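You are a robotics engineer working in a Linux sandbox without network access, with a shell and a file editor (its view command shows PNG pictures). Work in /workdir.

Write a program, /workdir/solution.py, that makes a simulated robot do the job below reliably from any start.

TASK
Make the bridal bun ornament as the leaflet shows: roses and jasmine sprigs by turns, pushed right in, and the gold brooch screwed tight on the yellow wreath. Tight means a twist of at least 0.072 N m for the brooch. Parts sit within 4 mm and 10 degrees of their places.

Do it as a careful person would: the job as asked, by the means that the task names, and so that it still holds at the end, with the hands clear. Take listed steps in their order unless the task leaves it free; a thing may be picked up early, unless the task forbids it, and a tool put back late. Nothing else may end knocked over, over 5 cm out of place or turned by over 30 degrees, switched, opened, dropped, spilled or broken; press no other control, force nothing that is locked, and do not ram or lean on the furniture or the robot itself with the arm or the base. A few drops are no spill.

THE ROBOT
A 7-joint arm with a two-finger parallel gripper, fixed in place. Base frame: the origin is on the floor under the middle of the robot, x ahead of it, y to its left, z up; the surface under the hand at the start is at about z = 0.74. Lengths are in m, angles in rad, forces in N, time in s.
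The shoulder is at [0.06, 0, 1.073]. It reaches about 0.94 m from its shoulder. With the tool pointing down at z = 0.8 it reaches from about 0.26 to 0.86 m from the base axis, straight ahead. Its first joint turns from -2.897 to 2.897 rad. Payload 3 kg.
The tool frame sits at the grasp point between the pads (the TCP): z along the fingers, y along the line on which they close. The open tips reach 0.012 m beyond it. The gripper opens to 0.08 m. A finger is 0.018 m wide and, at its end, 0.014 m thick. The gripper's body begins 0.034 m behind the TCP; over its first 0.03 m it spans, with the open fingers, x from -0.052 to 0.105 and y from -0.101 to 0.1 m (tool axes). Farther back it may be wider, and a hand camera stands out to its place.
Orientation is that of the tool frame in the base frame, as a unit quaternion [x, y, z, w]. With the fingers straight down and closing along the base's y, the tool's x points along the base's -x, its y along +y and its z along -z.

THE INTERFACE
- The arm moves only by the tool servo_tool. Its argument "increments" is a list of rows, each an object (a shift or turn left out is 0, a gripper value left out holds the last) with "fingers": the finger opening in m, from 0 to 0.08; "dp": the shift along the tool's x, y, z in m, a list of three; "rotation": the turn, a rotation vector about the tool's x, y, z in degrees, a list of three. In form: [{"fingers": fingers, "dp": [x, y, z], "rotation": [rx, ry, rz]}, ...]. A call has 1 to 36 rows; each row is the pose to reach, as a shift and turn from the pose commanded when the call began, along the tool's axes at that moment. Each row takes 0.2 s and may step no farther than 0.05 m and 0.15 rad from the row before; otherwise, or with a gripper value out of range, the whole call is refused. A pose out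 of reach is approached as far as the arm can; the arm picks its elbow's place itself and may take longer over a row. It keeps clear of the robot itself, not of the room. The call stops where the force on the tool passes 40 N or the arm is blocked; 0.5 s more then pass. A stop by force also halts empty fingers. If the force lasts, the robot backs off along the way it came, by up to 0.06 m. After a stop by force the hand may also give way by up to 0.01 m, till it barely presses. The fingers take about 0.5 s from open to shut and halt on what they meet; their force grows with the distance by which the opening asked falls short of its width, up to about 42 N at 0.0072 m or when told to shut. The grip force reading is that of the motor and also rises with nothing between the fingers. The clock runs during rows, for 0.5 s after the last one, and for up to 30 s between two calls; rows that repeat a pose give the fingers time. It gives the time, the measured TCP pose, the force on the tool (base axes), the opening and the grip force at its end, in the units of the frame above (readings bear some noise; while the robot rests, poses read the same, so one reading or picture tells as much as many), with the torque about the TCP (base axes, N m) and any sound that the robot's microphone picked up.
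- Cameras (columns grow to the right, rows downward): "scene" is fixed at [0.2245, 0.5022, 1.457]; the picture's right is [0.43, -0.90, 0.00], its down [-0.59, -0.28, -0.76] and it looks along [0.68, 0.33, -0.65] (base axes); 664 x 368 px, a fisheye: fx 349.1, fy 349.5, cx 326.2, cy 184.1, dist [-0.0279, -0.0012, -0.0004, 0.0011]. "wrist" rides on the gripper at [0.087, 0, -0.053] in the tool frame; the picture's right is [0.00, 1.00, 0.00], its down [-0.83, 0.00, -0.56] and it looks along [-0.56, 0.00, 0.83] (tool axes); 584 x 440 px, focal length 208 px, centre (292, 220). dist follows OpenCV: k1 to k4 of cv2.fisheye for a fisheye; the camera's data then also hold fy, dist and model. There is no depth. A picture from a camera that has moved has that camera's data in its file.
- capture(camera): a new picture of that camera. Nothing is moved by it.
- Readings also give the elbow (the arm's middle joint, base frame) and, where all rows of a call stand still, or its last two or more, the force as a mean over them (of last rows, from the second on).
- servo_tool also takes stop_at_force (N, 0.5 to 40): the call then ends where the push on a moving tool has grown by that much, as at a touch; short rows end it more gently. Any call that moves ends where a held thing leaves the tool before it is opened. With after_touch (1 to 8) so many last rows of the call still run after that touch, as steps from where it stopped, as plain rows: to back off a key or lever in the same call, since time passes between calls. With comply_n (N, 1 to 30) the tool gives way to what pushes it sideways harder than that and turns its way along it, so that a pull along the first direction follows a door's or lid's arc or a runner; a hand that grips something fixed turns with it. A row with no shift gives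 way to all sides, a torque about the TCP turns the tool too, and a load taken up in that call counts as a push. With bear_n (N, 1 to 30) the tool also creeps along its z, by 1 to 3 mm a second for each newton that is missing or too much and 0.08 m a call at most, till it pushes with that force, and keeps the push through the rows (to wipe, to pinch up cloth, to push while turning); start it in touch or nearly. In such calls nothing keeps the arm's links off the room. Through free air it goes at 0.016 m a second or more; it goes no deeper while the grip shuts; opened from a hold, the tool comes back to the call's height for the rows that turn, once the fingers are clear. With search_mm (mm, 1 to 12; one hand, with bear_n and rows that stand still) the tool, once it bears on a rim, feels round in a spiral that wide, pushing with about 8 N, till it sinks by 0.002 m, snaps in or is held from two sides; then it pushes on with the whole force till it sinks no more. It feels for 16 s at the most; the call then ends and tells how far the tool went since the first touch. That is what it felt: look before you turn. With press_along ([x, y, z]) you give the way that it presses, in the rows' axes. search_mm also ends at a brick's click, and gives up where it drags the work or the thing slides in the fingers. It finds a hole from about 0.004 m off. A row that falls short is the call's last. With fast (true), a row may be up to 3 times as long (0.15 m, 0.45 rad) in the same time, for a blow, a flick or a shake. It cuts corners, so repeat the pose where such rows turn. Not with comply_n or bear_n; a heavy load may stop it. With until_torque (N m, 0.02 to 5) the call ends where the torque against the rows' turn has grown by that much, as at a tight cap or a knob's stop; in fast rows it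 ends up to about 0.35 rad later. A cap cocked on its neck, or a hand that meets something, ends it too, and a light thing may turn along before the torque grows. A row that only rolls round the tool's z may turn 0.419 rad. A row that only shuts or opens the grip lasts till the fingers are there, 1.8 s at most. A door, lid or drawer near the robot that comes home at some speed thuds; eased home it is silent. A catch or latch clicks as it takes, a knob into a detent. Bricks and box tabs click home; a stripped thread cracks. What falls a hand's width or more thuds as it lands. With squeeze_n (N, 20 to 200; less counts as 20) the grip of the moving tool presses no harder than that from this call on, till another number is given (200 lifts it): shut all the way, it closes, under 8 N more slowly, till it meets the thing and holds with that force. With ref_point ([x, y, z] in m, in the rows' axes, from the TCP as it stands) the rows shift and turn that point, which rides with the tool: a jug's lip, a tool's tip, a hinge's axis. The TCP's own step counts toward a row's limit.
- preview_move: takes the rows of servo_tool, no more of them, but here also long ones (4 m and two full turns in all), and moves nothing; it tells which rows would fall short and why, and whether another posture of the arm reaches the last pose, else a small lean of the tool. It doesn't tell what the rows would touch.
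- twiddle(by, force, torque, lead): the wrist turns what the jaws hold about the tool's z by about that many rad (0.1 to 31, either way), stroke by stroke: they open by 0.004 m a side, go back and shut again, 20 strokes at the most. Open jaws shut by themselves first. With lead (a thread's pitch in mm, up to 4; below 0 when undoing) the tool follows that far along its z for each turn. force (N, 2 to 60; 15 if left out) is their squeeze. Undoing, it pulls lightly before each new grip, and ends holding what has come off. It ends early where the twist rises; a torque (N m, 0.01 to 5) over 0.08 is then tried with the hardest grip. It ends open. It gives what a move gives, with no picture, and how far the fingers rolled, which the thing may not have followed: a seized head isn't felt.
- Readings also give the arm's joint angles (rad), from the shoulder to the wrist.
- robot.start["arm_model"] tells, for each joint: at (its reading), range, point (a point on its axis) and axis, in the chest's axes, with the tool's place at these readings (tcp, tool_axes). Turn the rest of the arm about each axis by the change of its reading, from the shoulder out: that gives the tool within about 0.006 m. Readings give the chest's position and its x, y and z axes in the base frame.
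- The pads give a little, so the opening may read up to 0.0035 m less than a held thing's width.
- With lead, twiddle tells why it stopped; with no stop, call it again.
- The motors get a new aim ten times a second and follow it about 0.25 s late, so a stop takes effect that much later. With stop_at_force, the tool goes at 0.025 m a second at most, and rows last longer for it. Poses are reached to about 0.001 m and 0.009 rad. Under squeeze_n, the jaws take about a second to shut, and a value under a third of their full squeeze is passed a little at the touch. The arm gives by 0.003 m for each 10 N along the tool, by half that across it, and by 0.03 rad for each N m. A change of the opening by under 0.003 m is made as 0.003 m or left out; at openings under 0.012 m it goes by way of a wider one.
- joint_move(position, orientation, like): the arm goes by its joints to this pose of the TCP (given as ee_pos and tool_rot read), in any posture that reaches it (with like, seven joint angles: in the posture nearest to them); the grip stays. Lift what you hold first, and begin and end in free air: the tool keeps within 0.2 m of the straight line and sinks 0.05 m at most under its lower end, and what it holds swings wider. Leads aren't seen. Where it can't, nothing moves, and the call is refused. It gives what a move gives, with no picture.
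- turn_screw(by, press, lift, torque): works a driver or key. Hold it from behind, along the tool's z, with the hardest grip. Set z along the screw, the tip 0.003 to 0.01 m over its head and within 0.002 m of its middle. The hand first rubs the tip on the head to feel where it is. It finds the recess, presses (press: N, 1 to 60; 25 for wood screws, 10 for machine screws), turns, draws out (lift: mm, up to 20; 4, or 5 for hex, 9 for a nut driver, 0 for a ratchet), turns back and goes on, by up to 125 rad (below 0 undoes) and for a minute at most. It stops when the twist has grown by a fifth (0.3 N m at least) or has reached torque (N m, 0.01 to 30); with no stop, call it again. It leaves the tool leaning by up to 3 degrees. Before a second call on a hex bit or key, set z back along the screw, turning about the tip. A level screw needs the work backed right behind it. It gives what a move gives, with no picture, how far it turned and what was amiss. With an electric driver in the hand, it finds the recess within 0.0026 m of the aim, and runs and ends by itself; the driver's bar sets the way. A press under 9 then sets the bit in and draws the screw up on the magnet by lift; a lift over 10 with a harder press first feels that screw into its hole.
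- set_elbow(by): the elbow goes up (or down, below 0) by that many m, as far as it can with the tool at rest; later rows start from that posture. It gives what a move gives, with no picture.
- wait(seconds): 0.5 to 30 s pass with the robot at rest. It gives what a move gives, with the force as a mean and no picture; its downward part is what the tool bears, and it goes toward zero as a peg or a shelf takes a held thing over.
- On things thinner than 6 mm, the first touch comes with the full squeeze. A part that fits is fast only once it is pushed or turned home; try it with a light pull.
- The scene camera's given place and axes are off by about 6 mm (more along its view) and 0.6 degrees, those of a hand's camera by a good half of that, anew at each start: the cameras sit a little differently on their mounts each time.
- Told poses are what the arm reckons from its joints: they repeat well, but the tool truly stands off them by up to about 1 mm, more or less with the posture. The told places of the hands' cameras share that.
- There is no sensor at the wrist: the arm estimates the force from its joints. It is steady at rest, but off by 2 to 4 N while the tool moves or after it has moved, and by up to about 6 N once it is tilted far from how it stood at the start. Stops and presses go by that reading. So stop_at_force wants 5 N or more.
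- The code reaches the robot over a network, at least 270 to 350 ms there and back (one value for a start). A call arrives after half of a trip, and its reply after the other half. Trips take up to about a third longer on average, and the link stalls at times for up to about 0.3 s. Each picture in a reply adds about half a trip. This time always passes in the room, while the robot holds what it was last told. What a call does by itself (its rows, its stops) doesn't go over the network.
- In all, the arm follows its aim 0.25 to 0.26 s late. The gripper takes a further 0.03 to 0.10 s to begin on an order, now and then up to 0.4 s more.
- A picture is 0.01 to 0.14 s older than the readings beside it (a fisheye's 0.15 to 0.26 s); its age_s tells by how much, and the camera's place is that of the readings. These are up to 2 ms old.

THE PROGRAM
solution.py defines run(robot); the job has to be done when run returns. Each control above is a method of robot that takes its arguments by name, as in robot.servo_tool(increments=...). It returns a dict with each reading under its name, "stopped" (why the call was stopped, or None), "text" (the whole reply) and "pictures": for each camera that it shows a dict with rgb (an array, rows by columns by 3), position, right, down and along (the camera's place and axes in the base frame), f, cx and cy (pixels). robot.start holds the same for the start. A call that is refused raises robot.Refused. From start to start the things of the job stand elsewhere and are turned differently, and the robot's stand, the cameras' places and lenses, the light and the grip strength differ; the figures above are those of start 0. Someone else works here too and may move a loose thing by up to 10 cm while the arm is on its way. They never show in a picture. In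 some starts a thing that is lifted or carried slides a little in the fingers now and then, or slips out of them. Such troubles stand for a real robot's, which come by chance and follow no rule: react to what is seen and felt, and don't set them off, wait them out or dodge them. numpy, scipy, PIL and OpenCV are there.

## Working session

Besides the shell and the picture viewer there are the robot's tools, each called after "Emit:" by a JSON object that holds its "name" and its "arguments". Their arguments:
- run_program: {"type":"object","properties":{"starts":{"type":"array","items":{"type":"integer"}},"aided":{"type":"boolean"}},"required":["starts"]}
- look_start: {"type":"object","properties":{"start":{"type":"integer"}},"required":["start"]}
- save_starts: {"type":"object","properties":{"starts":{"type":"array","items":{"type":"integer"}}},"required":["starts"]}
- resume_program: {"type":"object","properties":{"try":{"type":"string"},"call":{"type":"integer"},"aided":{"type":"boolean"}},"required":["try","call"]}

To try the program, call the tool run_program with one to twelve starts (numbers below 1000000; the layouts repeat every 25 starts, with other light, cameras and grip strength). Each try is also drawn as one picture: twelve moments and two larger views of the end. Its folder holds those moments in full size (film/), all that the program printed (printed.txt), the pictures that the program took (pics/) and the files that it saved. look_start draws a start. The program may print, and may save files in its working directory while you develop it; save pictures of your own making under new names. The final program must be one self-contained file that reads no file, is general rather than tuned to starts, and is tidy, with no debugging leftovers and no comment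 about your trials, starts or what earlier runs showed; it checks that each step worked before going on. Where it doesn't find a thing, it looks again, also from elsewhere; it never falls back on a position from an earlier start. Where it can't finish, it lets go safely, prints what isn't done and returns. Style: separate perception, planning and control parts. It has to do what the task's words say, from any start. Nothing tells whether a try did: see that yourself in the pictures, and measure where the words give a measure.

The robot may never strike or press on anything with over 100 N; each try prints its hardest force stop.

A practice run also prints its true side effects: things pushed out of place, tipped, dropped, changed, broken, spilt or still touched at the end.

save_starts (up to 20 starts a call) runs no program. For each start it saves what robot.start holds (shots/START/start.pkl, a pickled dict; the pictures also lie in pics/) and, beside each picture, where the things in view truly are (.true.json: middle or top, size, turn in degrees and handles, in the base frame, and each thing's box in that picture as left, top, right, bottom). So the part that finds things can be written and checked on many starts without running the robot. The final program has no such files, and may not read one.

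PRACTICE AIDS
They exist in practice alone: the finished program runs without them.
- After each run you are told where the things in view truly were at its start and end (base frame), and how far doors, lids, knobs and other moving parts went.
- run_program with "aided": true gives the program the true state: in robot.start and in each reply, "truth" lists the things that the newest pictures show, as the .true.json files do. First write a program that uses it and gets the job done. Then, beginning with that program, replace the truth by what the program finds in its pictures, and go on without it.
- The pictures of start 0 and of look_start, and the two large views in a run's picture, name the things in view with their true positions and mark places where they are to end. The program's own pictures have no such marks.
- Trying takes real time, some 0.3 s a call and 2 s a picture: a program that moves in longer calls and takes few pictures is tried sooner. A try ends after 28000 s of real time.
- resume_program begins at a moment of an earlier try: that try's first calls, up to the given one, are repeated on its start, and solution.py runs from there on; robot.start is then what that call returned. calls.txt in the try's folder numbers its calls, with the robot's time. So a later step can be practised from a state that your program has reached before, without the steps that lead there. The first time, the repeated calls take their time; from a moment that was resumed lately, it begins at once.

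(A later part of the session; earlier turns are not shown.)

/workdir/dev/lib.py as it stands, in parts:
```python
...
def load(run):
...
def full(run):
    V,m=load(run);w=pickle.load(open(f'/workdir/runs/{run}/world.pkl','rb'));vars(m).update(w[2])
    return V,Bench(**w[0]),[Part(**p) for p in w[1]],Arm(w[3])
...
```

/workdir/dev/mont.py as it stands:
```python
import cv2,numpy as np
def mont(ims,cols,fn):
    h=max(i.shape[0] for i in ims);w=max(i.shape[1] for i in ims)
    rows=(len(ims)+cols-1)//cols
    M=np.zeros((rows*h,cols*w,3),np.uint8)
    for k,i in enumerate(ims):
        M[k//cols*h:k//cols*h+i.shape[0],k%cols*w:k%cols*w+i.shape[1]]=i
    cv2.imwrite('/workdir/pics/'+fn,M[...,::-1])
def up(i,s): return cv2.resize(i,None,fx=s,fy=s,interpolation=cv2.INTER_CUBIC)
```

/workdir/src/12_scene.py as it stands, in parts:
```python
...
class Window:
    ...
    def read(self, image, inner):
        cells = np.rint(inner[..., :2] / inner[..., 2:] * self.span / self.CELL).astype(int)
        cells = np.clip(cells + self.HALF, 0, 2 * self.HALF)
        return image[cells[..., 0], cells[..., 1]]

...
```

View /workdir/pics/m1.png

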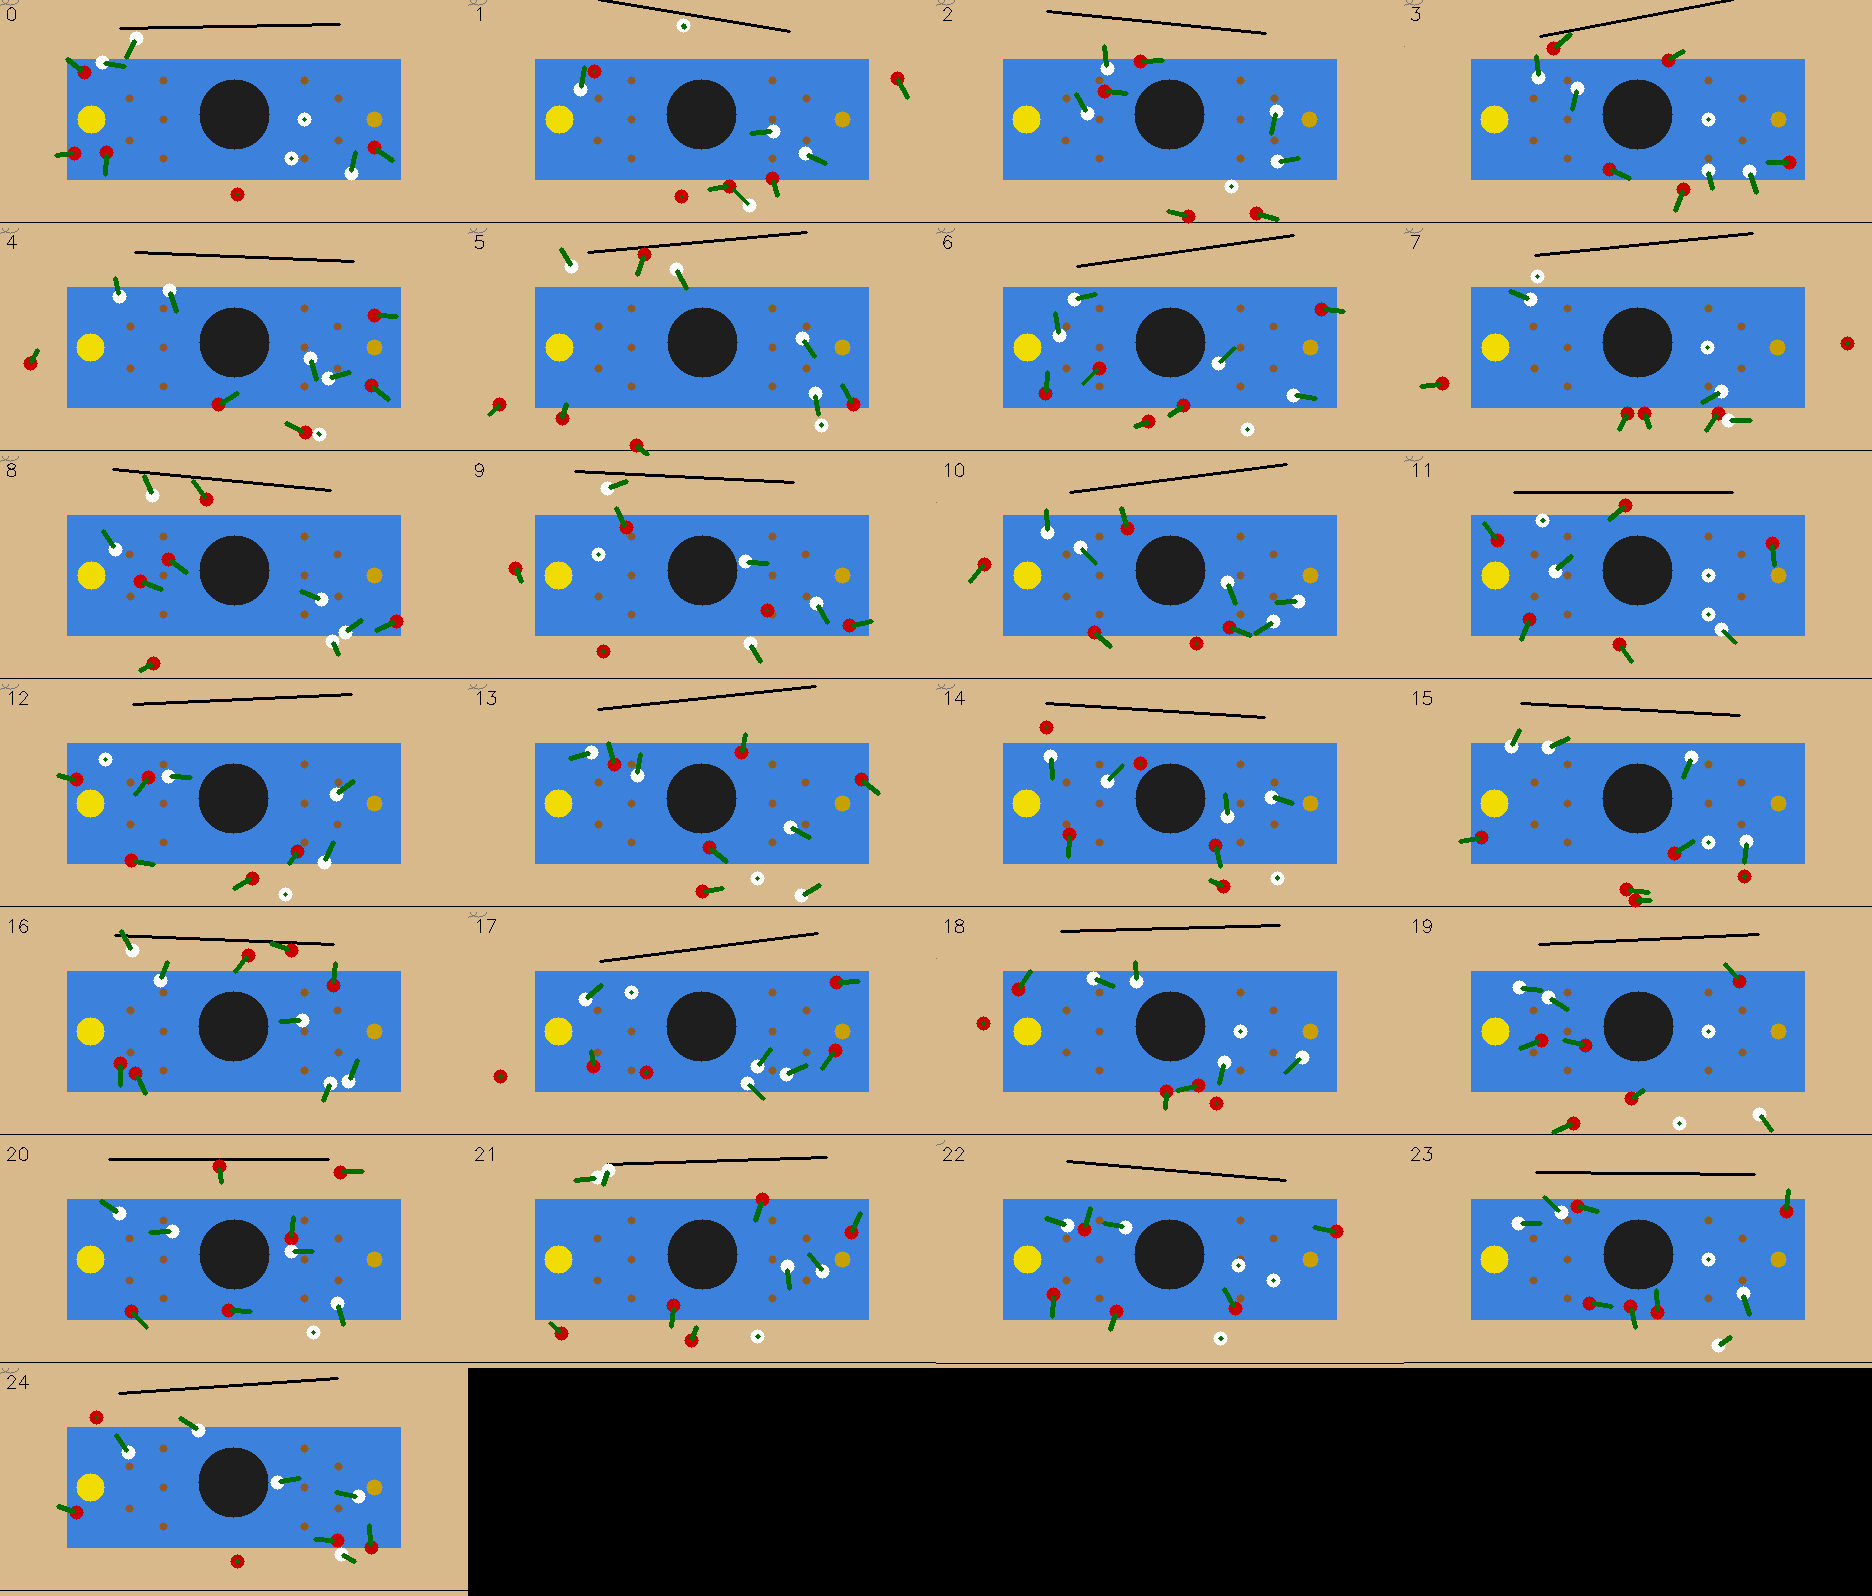

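```bash
cd /workdir; cat dev/t4.py | head -30; cat > dev/t6.py <<'E'
exec(open('/workdir/dev/lib.py').read())
ims=[]
for r in ['015_start1','016_start1','017_start1','018_start1','020_start1','021_start1']:
    try: L=pickle.load(open(f'/workdir/runs/{r}/log.pkl','rb'))
    except Exception as e: print(r,e);continue
    H=[(k,t,o) for k,(t,o) in enumerate(L) if o.get('held')]
    print(r,len(L),[(k,t[:3],o['held'][0][0]) for k,t,o in H])
E
python dev/t6.py
```

```text
exec(open('/workdir/dev/lib.py').read())
ims=[];_f=fit_pin;R=[]
def fit_pin(views,part,*a,**k):
    r=_f(views,part,*a,**k);R.append((views,part,r[0],r[1:]));return r
for run in sys.argv[1:]:
    V,B,P,arm=full(run);R.clear();P=find_parts(V,B)
    tr={ (t['name'],tuple(t['centre'])):t for v in V for t in v.truth if 'centre' in t}.values()
    show=[r for r in R if any(r[2] is p for p in P) and (norm(match(r[2],tr)[0])>4 or abs(match(r[2],tr)[1])>11)]
    for t in tr:
        kind=t['name'].split()[0]
        if kind in PIN_KINDS and min(norm(p.at(-.016)-t['centre']) for p in P if p.kind==kind)>0.01:
            show+=[r for r in R if r[2].kind==kind and norm(r[2].at(-.016)-t['centre'])<0.02][:1];print('missed',run,kind,t['tilt'])
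    for N,g,p,sh in show:
        print(run,p.kind,np.round(sh,2),'guess',np.round(match(g,tr)[0],1),round(match(g,tr)[1]),'fit',np.round(match(p,tr)[0],1),round(match(p,tr)[1]))
        row=[crop(v,p.at(-.01),[p],.04,160) for v in N];ims+=row+[row[0]*0]*(6-len(row))
mont(ims,6,'m1.png')
015_start1 74 [(13, 'J', 'r'), (14, 'ins', 'r'), (15, 'J', 'r'), (16, 'J', 'r'), (17, 'J', 'r'), (18, 'J', 'r'), (19, 'J', 'r'), (20, 'J', 'r'), (21, 'J', 'r'), (22, 'J', 'r'), (29, 'J', 'r'), (30, 'ins', 'r'), (31, 'J', 'r'), (32, 'J', 'r'), (33, 'J', 'r'), (34, 'J', 'r'), (35, 'J', 'r'), (42, 'J', 'r'), (43, 'ins', 'r'), (44, 'J', 'r'), (45, 'J', 'r'), (46, 'J', 'r'), (47, 'J', 'r'), (48, 'J', 'r'), (55, 'J', 'r'), (56, 'che', 'r'), (60, 'J', 'r'), (61, 'ins', 'r'), (62, 'J', 'r'), (63, 'J', 'r'), (64, 'J', 'r'), (65, 'J', 'r'), (66, 'J', 'r'), (73, 'J', 'j')]
016_start1 [Errno 2] No such file or directory: '/workdir/runs/016_start1/log.pkl'
017_start1 [Errno 2] No such file or directory: '/workdir/runs/017_start1/log.pkl'
018_start1 10 []
020_start1 21 [(4, 'J', 'w'), (5, 'J', 'w'), (6, 'J', 'w'), (7, 'J', 'w'), (13, 'J', 'b'), (14, 'J', 'b'), (15, 'J', 'b'), (16, 'J', 'b'), (17, 'J', 'b'), (18, 'J', 'b'), (19, 'J', 'b'), (20, 'J', 'b')]
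021_start1 [Errno 2] No such file or directory: '/workdir/runs/021_start1/log.pkl'
```

```bash
cd /workdir; cat > dev/t6.py <<'E'
exec(open('/workdir/dev/lib.py').read())
V,B,P,arm=full('015_start1');W=full('020_start1')[0]
c=lambda v:np.uint8(v.rgb[70:370,142:442])
mont([c(V[k]) for k in (13,14,17,23,30,33,43,46,61,64,73,25)]+[c(W[k]) for k in (4,5,7,13,14,16)],6,'m1.png')
E
python dev/t6.py
```

```text
(no output)
```

View /workdir/pics/m1.png

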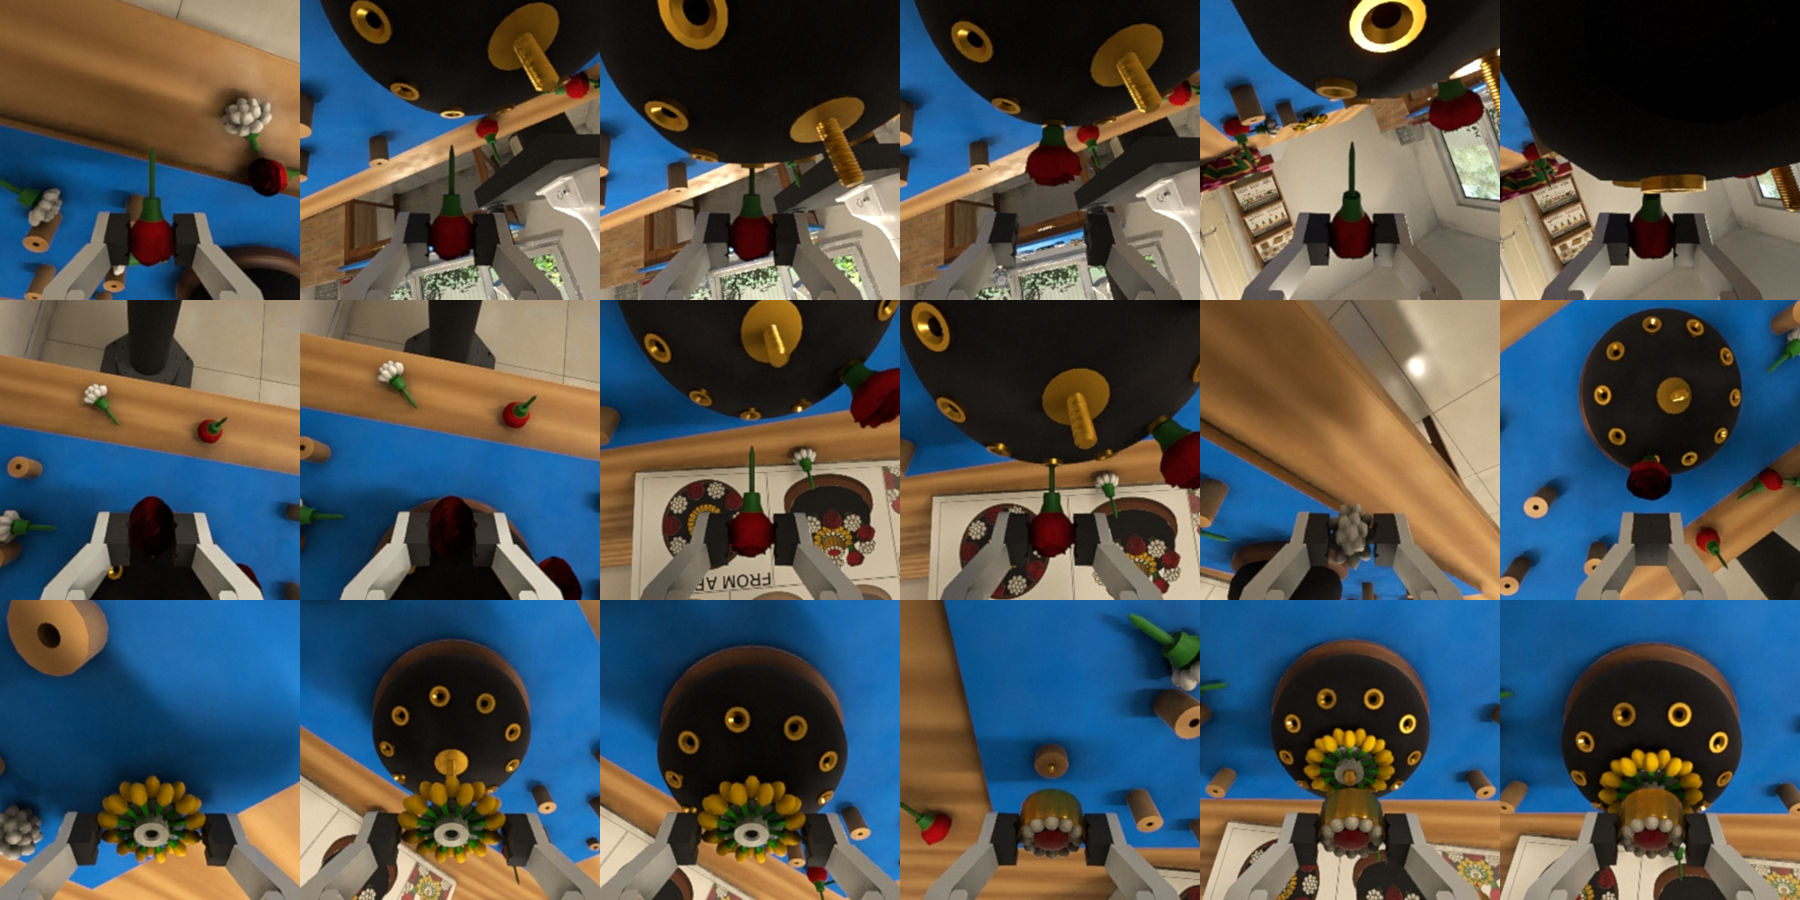

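```bash
cd /workdir; for r in 026_start3 027_start0 027_start3; do echo == $r; cut -c1-230 runs/$r/printed.txt | head -14; done; echo; grep -E "lifted|ins. 0.028" runs/015_start1/printed.txt | cut -c1-110; cut -c1-150 runs/020_start1/printed.txt | head -16
```

```text
== 026_start3
rose [0.508, 0.362] a-90k45 0 0.005 [((23.0), 19.4, 13.9), ((19.8), 16.8, 15.7), ((16.6), 17.5, 4.9)] False w 17.5 4.8 dz 0.045 90 90 -10.0 v 13
rose [0.271, 0.572] a90k45 0 0.005 [((23.0), 18.7, 12.4), ((19.8), 20.4, 2.6), ((16.6), 18.0, 8.3)] False w 18.0 6.6 dz 0.045 90 90 8.0 v 18
jasmine [0.446, 0.379] a90k-60 0 0.005 [((28.8), 28.8, 0.8), ((25.6), 24.0, 2.1), ((22.4), 22.3, 7.8)] True w 22.3 0.1 dz 0.0 90 90 -6.0 v 23
jasmine [0.318, 0.732] a90k60 0 0.005 [((25.6), 23.5, 2.0), ((22.4), 21.4, 5.2), ((19.2), 20.4, 7.6)] False w 20.6 6.9 dz 0.045 90 90 5.0 v 28
rose [0.506, 0.651] a-10k-60 0 0.009 [((26.0), 26.2, 1.0), ((22.8), 24.0, 1.8), ((19.6), 21.1, 2.9)] False w 23.5 0.1 dz 0.0 54 54 -21.0 v 33
jasmine [0.391, 0.439] a-10k72 0 0.005 [((62.2), 62.9, 1.6), ((59.0), 60.0, 2.5), ((55.8), 58.1, 5.0), ((52.6), 55.2, 6.4), ((49.4), 52.8, 8.2), ((46.2), 50.2, 8.1)] False w 46.6 0.0 dz 0.008 59 88 53.0 v 38
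rose [0.271, 0.57] a90k-72 0 0.005 [((27.0), 26.6, 6.6), ((23.8), 24.0, 1.5), ((20.6), 21.6, 4.2)] False w 21.6 4.6 dz 0.046 90 90 -14.0 v 43
rose [0.505, 0.359] a-50k88 -0.016 0.008 [((47.4), 41.3, 8.0), ((44.2), 43.2, 2.0), ((34.6), 36.0, 5.3)] False w 35.8 5.8 dz 0.045 90 89 -3.0 v 48
Traceback (most recent call last):
  File "<string>", line 29, in run
== 027_start0
shut 0.0/32
j [0.46 0.31] S-90 [2.5] 3.2/4(1.2)>2.9/3 3.2/4(1.2)>2.9/4 2.9/5(1.2)>2.7/4 1.5/42(1.5)>1.5/42 1.5/42(2.0)>1.5/42 2.5/1(2.0)>2.7/1
r [0.15 0.67] a-90 [23] 23.1/1(1.0)>23.1/1 23.5/2(1.4)>23.5/2 23.1/2(1.3)>23.1/3 20.6/4!(1.5)>23.5/3 22.7/3!(1.5)>22.5/2 23.1/3!(1.4)>23.1/2
j [0.47 0.45] a10 [21.5] 21.8/2(1.3)>21.8/3 21.0/3!(1.5)>21.0/3 21.6/2(1.2)>21.6/3 22.1/2(1.2)>21.6/3 22.1/2(1.3)>21.2/0 21.6/0(1.2)>21.6/0
r [0.52 0.32] a90 [20] 20.8/3(1.2)>20.8/3 20.6/3(1.3)>20.6/4 20.2/3(1.2)>20.2/3 20.8/3(1.2)>20.8/3 20.6/3(1.2)>20.6/3 19.7/5(1.2)>19.7/4
r [0.11 0.72] a-50 [18.5] 19.5/4(1.2)>19.5/5 19.5/4(1.2)>19.5/4 19.5/4(1.3)>19.5/4 19.5/4(1.3)>19.5/4 19.5/4(1.2)>19.5/4 19.5/4(1.2)>19.5/5
r [0.27 0.44] a170 [17] 17.8/8(1.7)>17.8/8 18.5/6(1.2)>18.5/7 17.6/15(1.3)>17.4/2 16.6/2!(1.5)>16.6/2 17.0/2(1.3)>16.8/2 17.4/2(1.2)>17.4/2
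j [0.4  0.41] a170 [15] 16.8/9(1.7)>16.8/10 16.8/9(1.2)>16.8/9 16.8/8(1.2)>16.8/9 16.8/9(1.3)>16.8/8 16.8/8(1.2)>16.8/8 16.8/8(1.2)>16.8/9
j [0.35 0.79] a90 [13] 14.7/12(1.8)>14.7/12 15.1/10(1.3)>15.1/10 15.1/10(1.8)>15.1/10 15.1/11(1.7)>15.1/11 15.1/11(1.7)>15.1/11 15.1/10(1.8)>15.1/11
j [0.27 0.8 ] a90 [30, 26.5, 23, 19.5] 19.7/0!(1.8)>19.5/2 19.1/2!(1.8)>19.1/2 19.7/1(1.6)>19.5/1 19.1/2!(1.9)>19.1/2 19.5/2(1.7)>19.5/1 19.1/2!(1.9)>19.1/2
== 027_start3
shut 0.0/16
r [0.52 0.35] S-90 [2.5] 1.7/23!(1.5)>1.7/23 1.7/23(1.4)>1.7/23 1.7/23(1.5)>1.7/23 1.7/23(1.4)>1.7/23 1.7/23(1.4)>1.7/23 1.7/23(1.4)>1.7/23
j [0.4  0.45] a55 [23] 22.1/1!(1.7)>22.1/2 21.6/3!(1.4)>21.6/2 23.8/3(1.2)>23.5/2 22.1/1!(1.4)>24.0/3 23.3/0!(1.4)>22.8/2 22.8/0!(1.4)>23.3/2
j [0.47 0.52] a-10 [21.5] 17.3/14!(1.4)>21.6/2 17.0/12!(1.3)>21.8/1 19.9/4!(1.4)>22.1/0 17.0/12!(1.5)>22.6/1 21.8/2(1.2)>21.6/1 18.0/2!(1.4)>22.1/2
j [0.45 0.39] a90 [20] 19.2/2!(1.5)>20.6/3 19.4/4(1.0)>19.0/3 17.0/2!(1.5)>19.9/4 15.8/12!(1.5)>20.6/1 19.0/3!(1.4)>18.7/2 15.6/12!(1.3)>20.6/2
r [0.49 0.66] a50 [18.5] 18.7/8(1.2)>19.2/2 15.1/13!(1.8)>18.7/1 17.0/5!(1.4)>16.8/3 17.5/2!(1.5)>17.5/3 17.5/4!(1.5)>17.5/3 14.2/16!(1.5)>19.2/2
j [0.29 0.81] a-70 [17] 18.2/6(2.1)>18.2/6 18.0/10(1.2)>14.4/18 14.2/2!(1.4)>17.3/1 15.8/1!(1.4)>17.3/2 16.3/1!(1.5)>18.0/2 12.7/14!(1.5)>17.3/2
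r [0.27 0.59] a90 [15] 17.8/14(1.2)>17.0/8 17.0/12(1.2)>16.8/9 16.8/8(1.8)>16.8/8 16.8/7(1.7)>17.0/8 16.6/12(1.3)>16.8/7 16.8/11(1.2)>16.8/8
r [0.34 0.46] a70 [13] 17.5/10(1.3)>15.4/11 15.1/12(1.6)>15.1/12 15.1/14(1.2)>15.4/9 15.1/8(1.8)>15.1/8 15.1/11(1.3)>15.1/9 15.1/11(1.2)>15.1/9
none head

lifted a50 v 13 F [ 0.9 -0.9 -0.3] w 20.4 3.2   
 ins6 0.028 v 15 F [ 0.8 -0.1  1.2] w 20.4 2.9   
lifted a70 v 29 F [ 1.5 -1.5 -0.2] w 20.1 3.5 6:-0.2/1.3/-4  
 ins4 0.028 v 31 F [-0.3  0.2  1. ] w 20.1 3.9 6:-0.2/1.3/-4  
lifted a-70 v 42 F [ 0.9 -2.5  0.6] w 20.1 3.3 4:0.1/0.8/-4 6:-0.2/1.3/-4  
 ins8 0.028 v 44 F [ 0.7 -0.2  0. ] w 20.1 3.7 4:0.1/0.8/-4 6:-0.2/1.3/-4  
lifted S120 v 55 F [ 0.8 -2.4  0.2] w 3.1 2.7 4:0.1/0.8/-4 6:-0.2/1.3/-4 8:-0.5/1.9/-4  
lifted a40 v 60 F [ 2.4 -2.9 -0.7] w 20.4 3.0 4:0.1/0.8/-4 6:-0.2/1.3/-4 8:-0.5/1.9/-4  
 ins2 0.028 v 62 F [ 1.3 -0.6 -0.6] w 20.4 2.9 4:0.1/0.8/-4 6:-0.2/1.3/-4 8:-0.5/1.9/-4  
lifted a-60 v 73 F [ 2.9 -1.3 -0.8] w 19.7 3.8 2:0.8/2.0/-4 4:0.1/0.8/-4 6:-0.2/1.3/-4 8:-0.5/1.9/-4  
over v 0 tcp [-273.9  -10.5   61.1] F [ 1. -3. -0.] w 70.0 0.1 (array([-273.9,   -9.3,   17.3]), 0, -45.0)  
grip0.058 v 1 tcp [-274.8  -10.    25.7] F [-0. -3.  1.] w 58.1 0.1 (array([-273.9,   -9.3,   17.3]), 0, -45.0)  
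grip0.054 v 2 tcp [-274.8   -9.9   26. ] F [-0. -3.  1.] w 54.7 2.0 (array([-273.9,   -9.3,   17.3]), 0, -45.0)  
grip0.05 v 3 tcp [-274.3  -10.1   26. ] F [ 2. -2.  2.] w 50.7 3.1 (array([-273.2,  -10. ,   17.3]), 0, -45.0)  
lifted v 4 tcp [-274.5  -10.1   27.3] F [ 1. -2.  2.] w 50.0 1.5 (array([-273.2,  -10. ,   18.3]), 0, -45.0) stopped in row 1: the held thing left the
over post v 5 tcp [  0.    0.1 122.2] F [ 1. -1. -2.] w 50.0 1.2 (array([  1.1,  -0.4, 113.3]), 0, -45.0)  
near v 6 tcp [ -0.3  -0.  102.2] F [ 2. -2. -0.] w 50.0 1.5 (array([ 1.1, -0.4, 93.3]), 0, -45.0)  
down v 7 tcp [ 0.6  0.1 91.3] F [ 1. -2. -0.] w 50.0 1.6 (array([ 1.9,  0.3, 82.3]), 0, -45.0)  
let go v 8 tcp [ -0.1  -0.1 130.8] F [ 0. -2. -1.] w 59.8 0.1 (array([ 1.9,  0.3, 70.3]), 0, -45.0)  
[ 0.2702 -0.0003  0.0259]
over v 11 tcp [269.7 -10.2  65.7] F [ 1. -1.  0.] w 44.9 0.1 (array([271.3, -10.5,  20.3]), 0, 135.0)  
grip28 v 12 tcp [271.3 -10.1  29.3] F [-0. -2.  0.] w 31.3 21.6 (array([272. ,  -9.8,  20.3]), 0, 135.0)  
lifted v 13 tcp [270.8 -10.   65.7] F [ 0. -1. -0.] w 31.3 21.2 (array([271.3, -10.5,  56.3]), 0, 135.0)  
over post v 14 tcp [ -0.5   0.3 121.7] F [-2. -2. -0.] w 31.3 21.0 (array([  0.4,   0.3, 112.3]), 0, 135.0)  
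near v 15 tcp [ -0.8   0.4 106.4] F [ 1. -1.  2.] w 31.3 20.5 (array([ 0.4,  0.3, 97.3]), 0, 135.0)  
down v 16 tcp [ 0.5  0.1 99.9] F [ 2. -2.  1.] w 31.3 21.4 (array([ 1.9,  0.3, 91.3]), 0, 135.0) stopped in row 10: the force on the tool changed by a
```

```bash
cd /workdir; grep -E "press|after|let go" runs/015_start1/printed.txt | cut -c1-130; grep -n "twiddle" -A3 runs/020_start1/calls.txt | head -12; sed -n 17,26p runs/020_start1/printed.txt | cut -c1-330
```

```text
 let go v 23 F [ 2.9 -1.   2.4] w 32.3 0.0 6:-0.2/1.3/-4  
 press 8 at -0.7 v 24 F [ 3.5 -1.9  3.9] w 0.0 15.7 6:-0.2/1.3/-4 stopped in row 28: the force on the tool changed by as much  
 after v 25 F [ 1.9 -1.1  1. ] w 0.0 16.0 6:-0.2/1.3/-4  
 let go v 36 F [-1.7 -1.4  1.8] w 32.3 0.1 4:0.1/0.8/-4 6:-0.2/1.3/-4  
 press 14 at -0.8 v 37 F [ 2.5 -1.   1.8] w 0.0 16.6 4:0.1/0.8/-4 6:-0.2/1.3/-4 stopped in row 29: the force on the tool changed b
 after v 38 F [ 0.2 -0.5  0.4] w 0.0 16.7 4:0.1/0.8/-4 6:-0.2/1.3/-4  
 let go v 49 F [ 0.4 -2.   1. ] w 32.3 0.0 4:0.1/0.8/-4 6:-0.2/1.3/-4 8:0.6/1.2/-4  
 press 20 at -8.4 v 50 F [ 0.8 -1.2 17.8] w 0.0 15.8 4:0.1/0.8/-4 6:-0.2/1.3/-4 8:-4.0/1.0/-6  
 after v 51 F [ 0.5 -1.2  0.1] w 0.0 16.5 4:0.1/0.8/-4 6:-0.2/1.3/-4 8:-0.5/1.9/-4  
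 let go v 67 F [ 0.9 -1.8 -1.3] w 31.6 0.0 2:0.8/2.0/-4 4:0.1/0.8/-4 6:-0.2/1.3/-4 8:-0.5/1.9/-4  
 press 28 at -5.6 v 68 F [-0.9 -2.7  8.1] w 0.0 17.3 2:-1.4/1.7/-5 4:0.1/0.8/-4 6:-0.2/1.3/-4 8:-0.5/1.9/-4  
 after v 69 F [ 1.4 -2.5 -1.5] w 0.0 17.1 2:0.8/2.0/-4 4:0.1/0.8/-4 6:-0.2/1.3/-4 8:-0.5/1.9/-4  
65:65 176.4 s twiddle
66-66 176.7 s capture
67:67 233.9 s twiddle
68-68 234.2 s capture
69:69 279.7 s twiddle
70-70 280.0 s capture
71:71 292.1 s twiddle
72-72 292.4 s capture
tw v 17 tcp [ 2.1  0.1 96.1] F [ 2. -1.  0.] w 48.3 0.1 (array([ 3.3,  0.3, 88.3]), 0, -5.0)  
{'mean force': [2.29, -1.08, 0.21], 'fingers rolled': 14.992, 'strokes': 7} [0.21, 0.3, -0.09]
tw v 18 tcp [ 3.  -1.5 93.6] F [ 0. -2. -0.] w 48.3 0.0 (array([ 4.7, -1.1, 86.3]), 0, -144.0)  
{'mean force': [0.65, -1.63, -0.29], 'fingers rolled': 14.992, 'strokes': 6} [0.48, -0.05, 0.03]
tw v 19 tcp [ 3.5 -1.6 92.2] F [ 2. -1.  1.] w 48.3 0.1 (array([ 4.7, -1.1, 85.3]), 0, 112.0) the twist at the wrist rose to the torque asked for 
{'mean force': [1.92, -0.98, 0.81], 'fingers rolled': 7.994, 'strokes': 5} [0.31, 0.02, 0.0]
tw v 20 tcp [ 3.6 -1.6 92. ] F [ 0. -3.  1.] w 48.3 0.1 (array([ 4.7, -1.1, 85.3]), 0, 76.0) the twist at the wrist rose to the torque asked for 
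{'mean force': [0.03, -2.78, 0.97], 'fingers rolled': 0.367, 'strokes': 2} [0.69, 0.05, -0.1]
```

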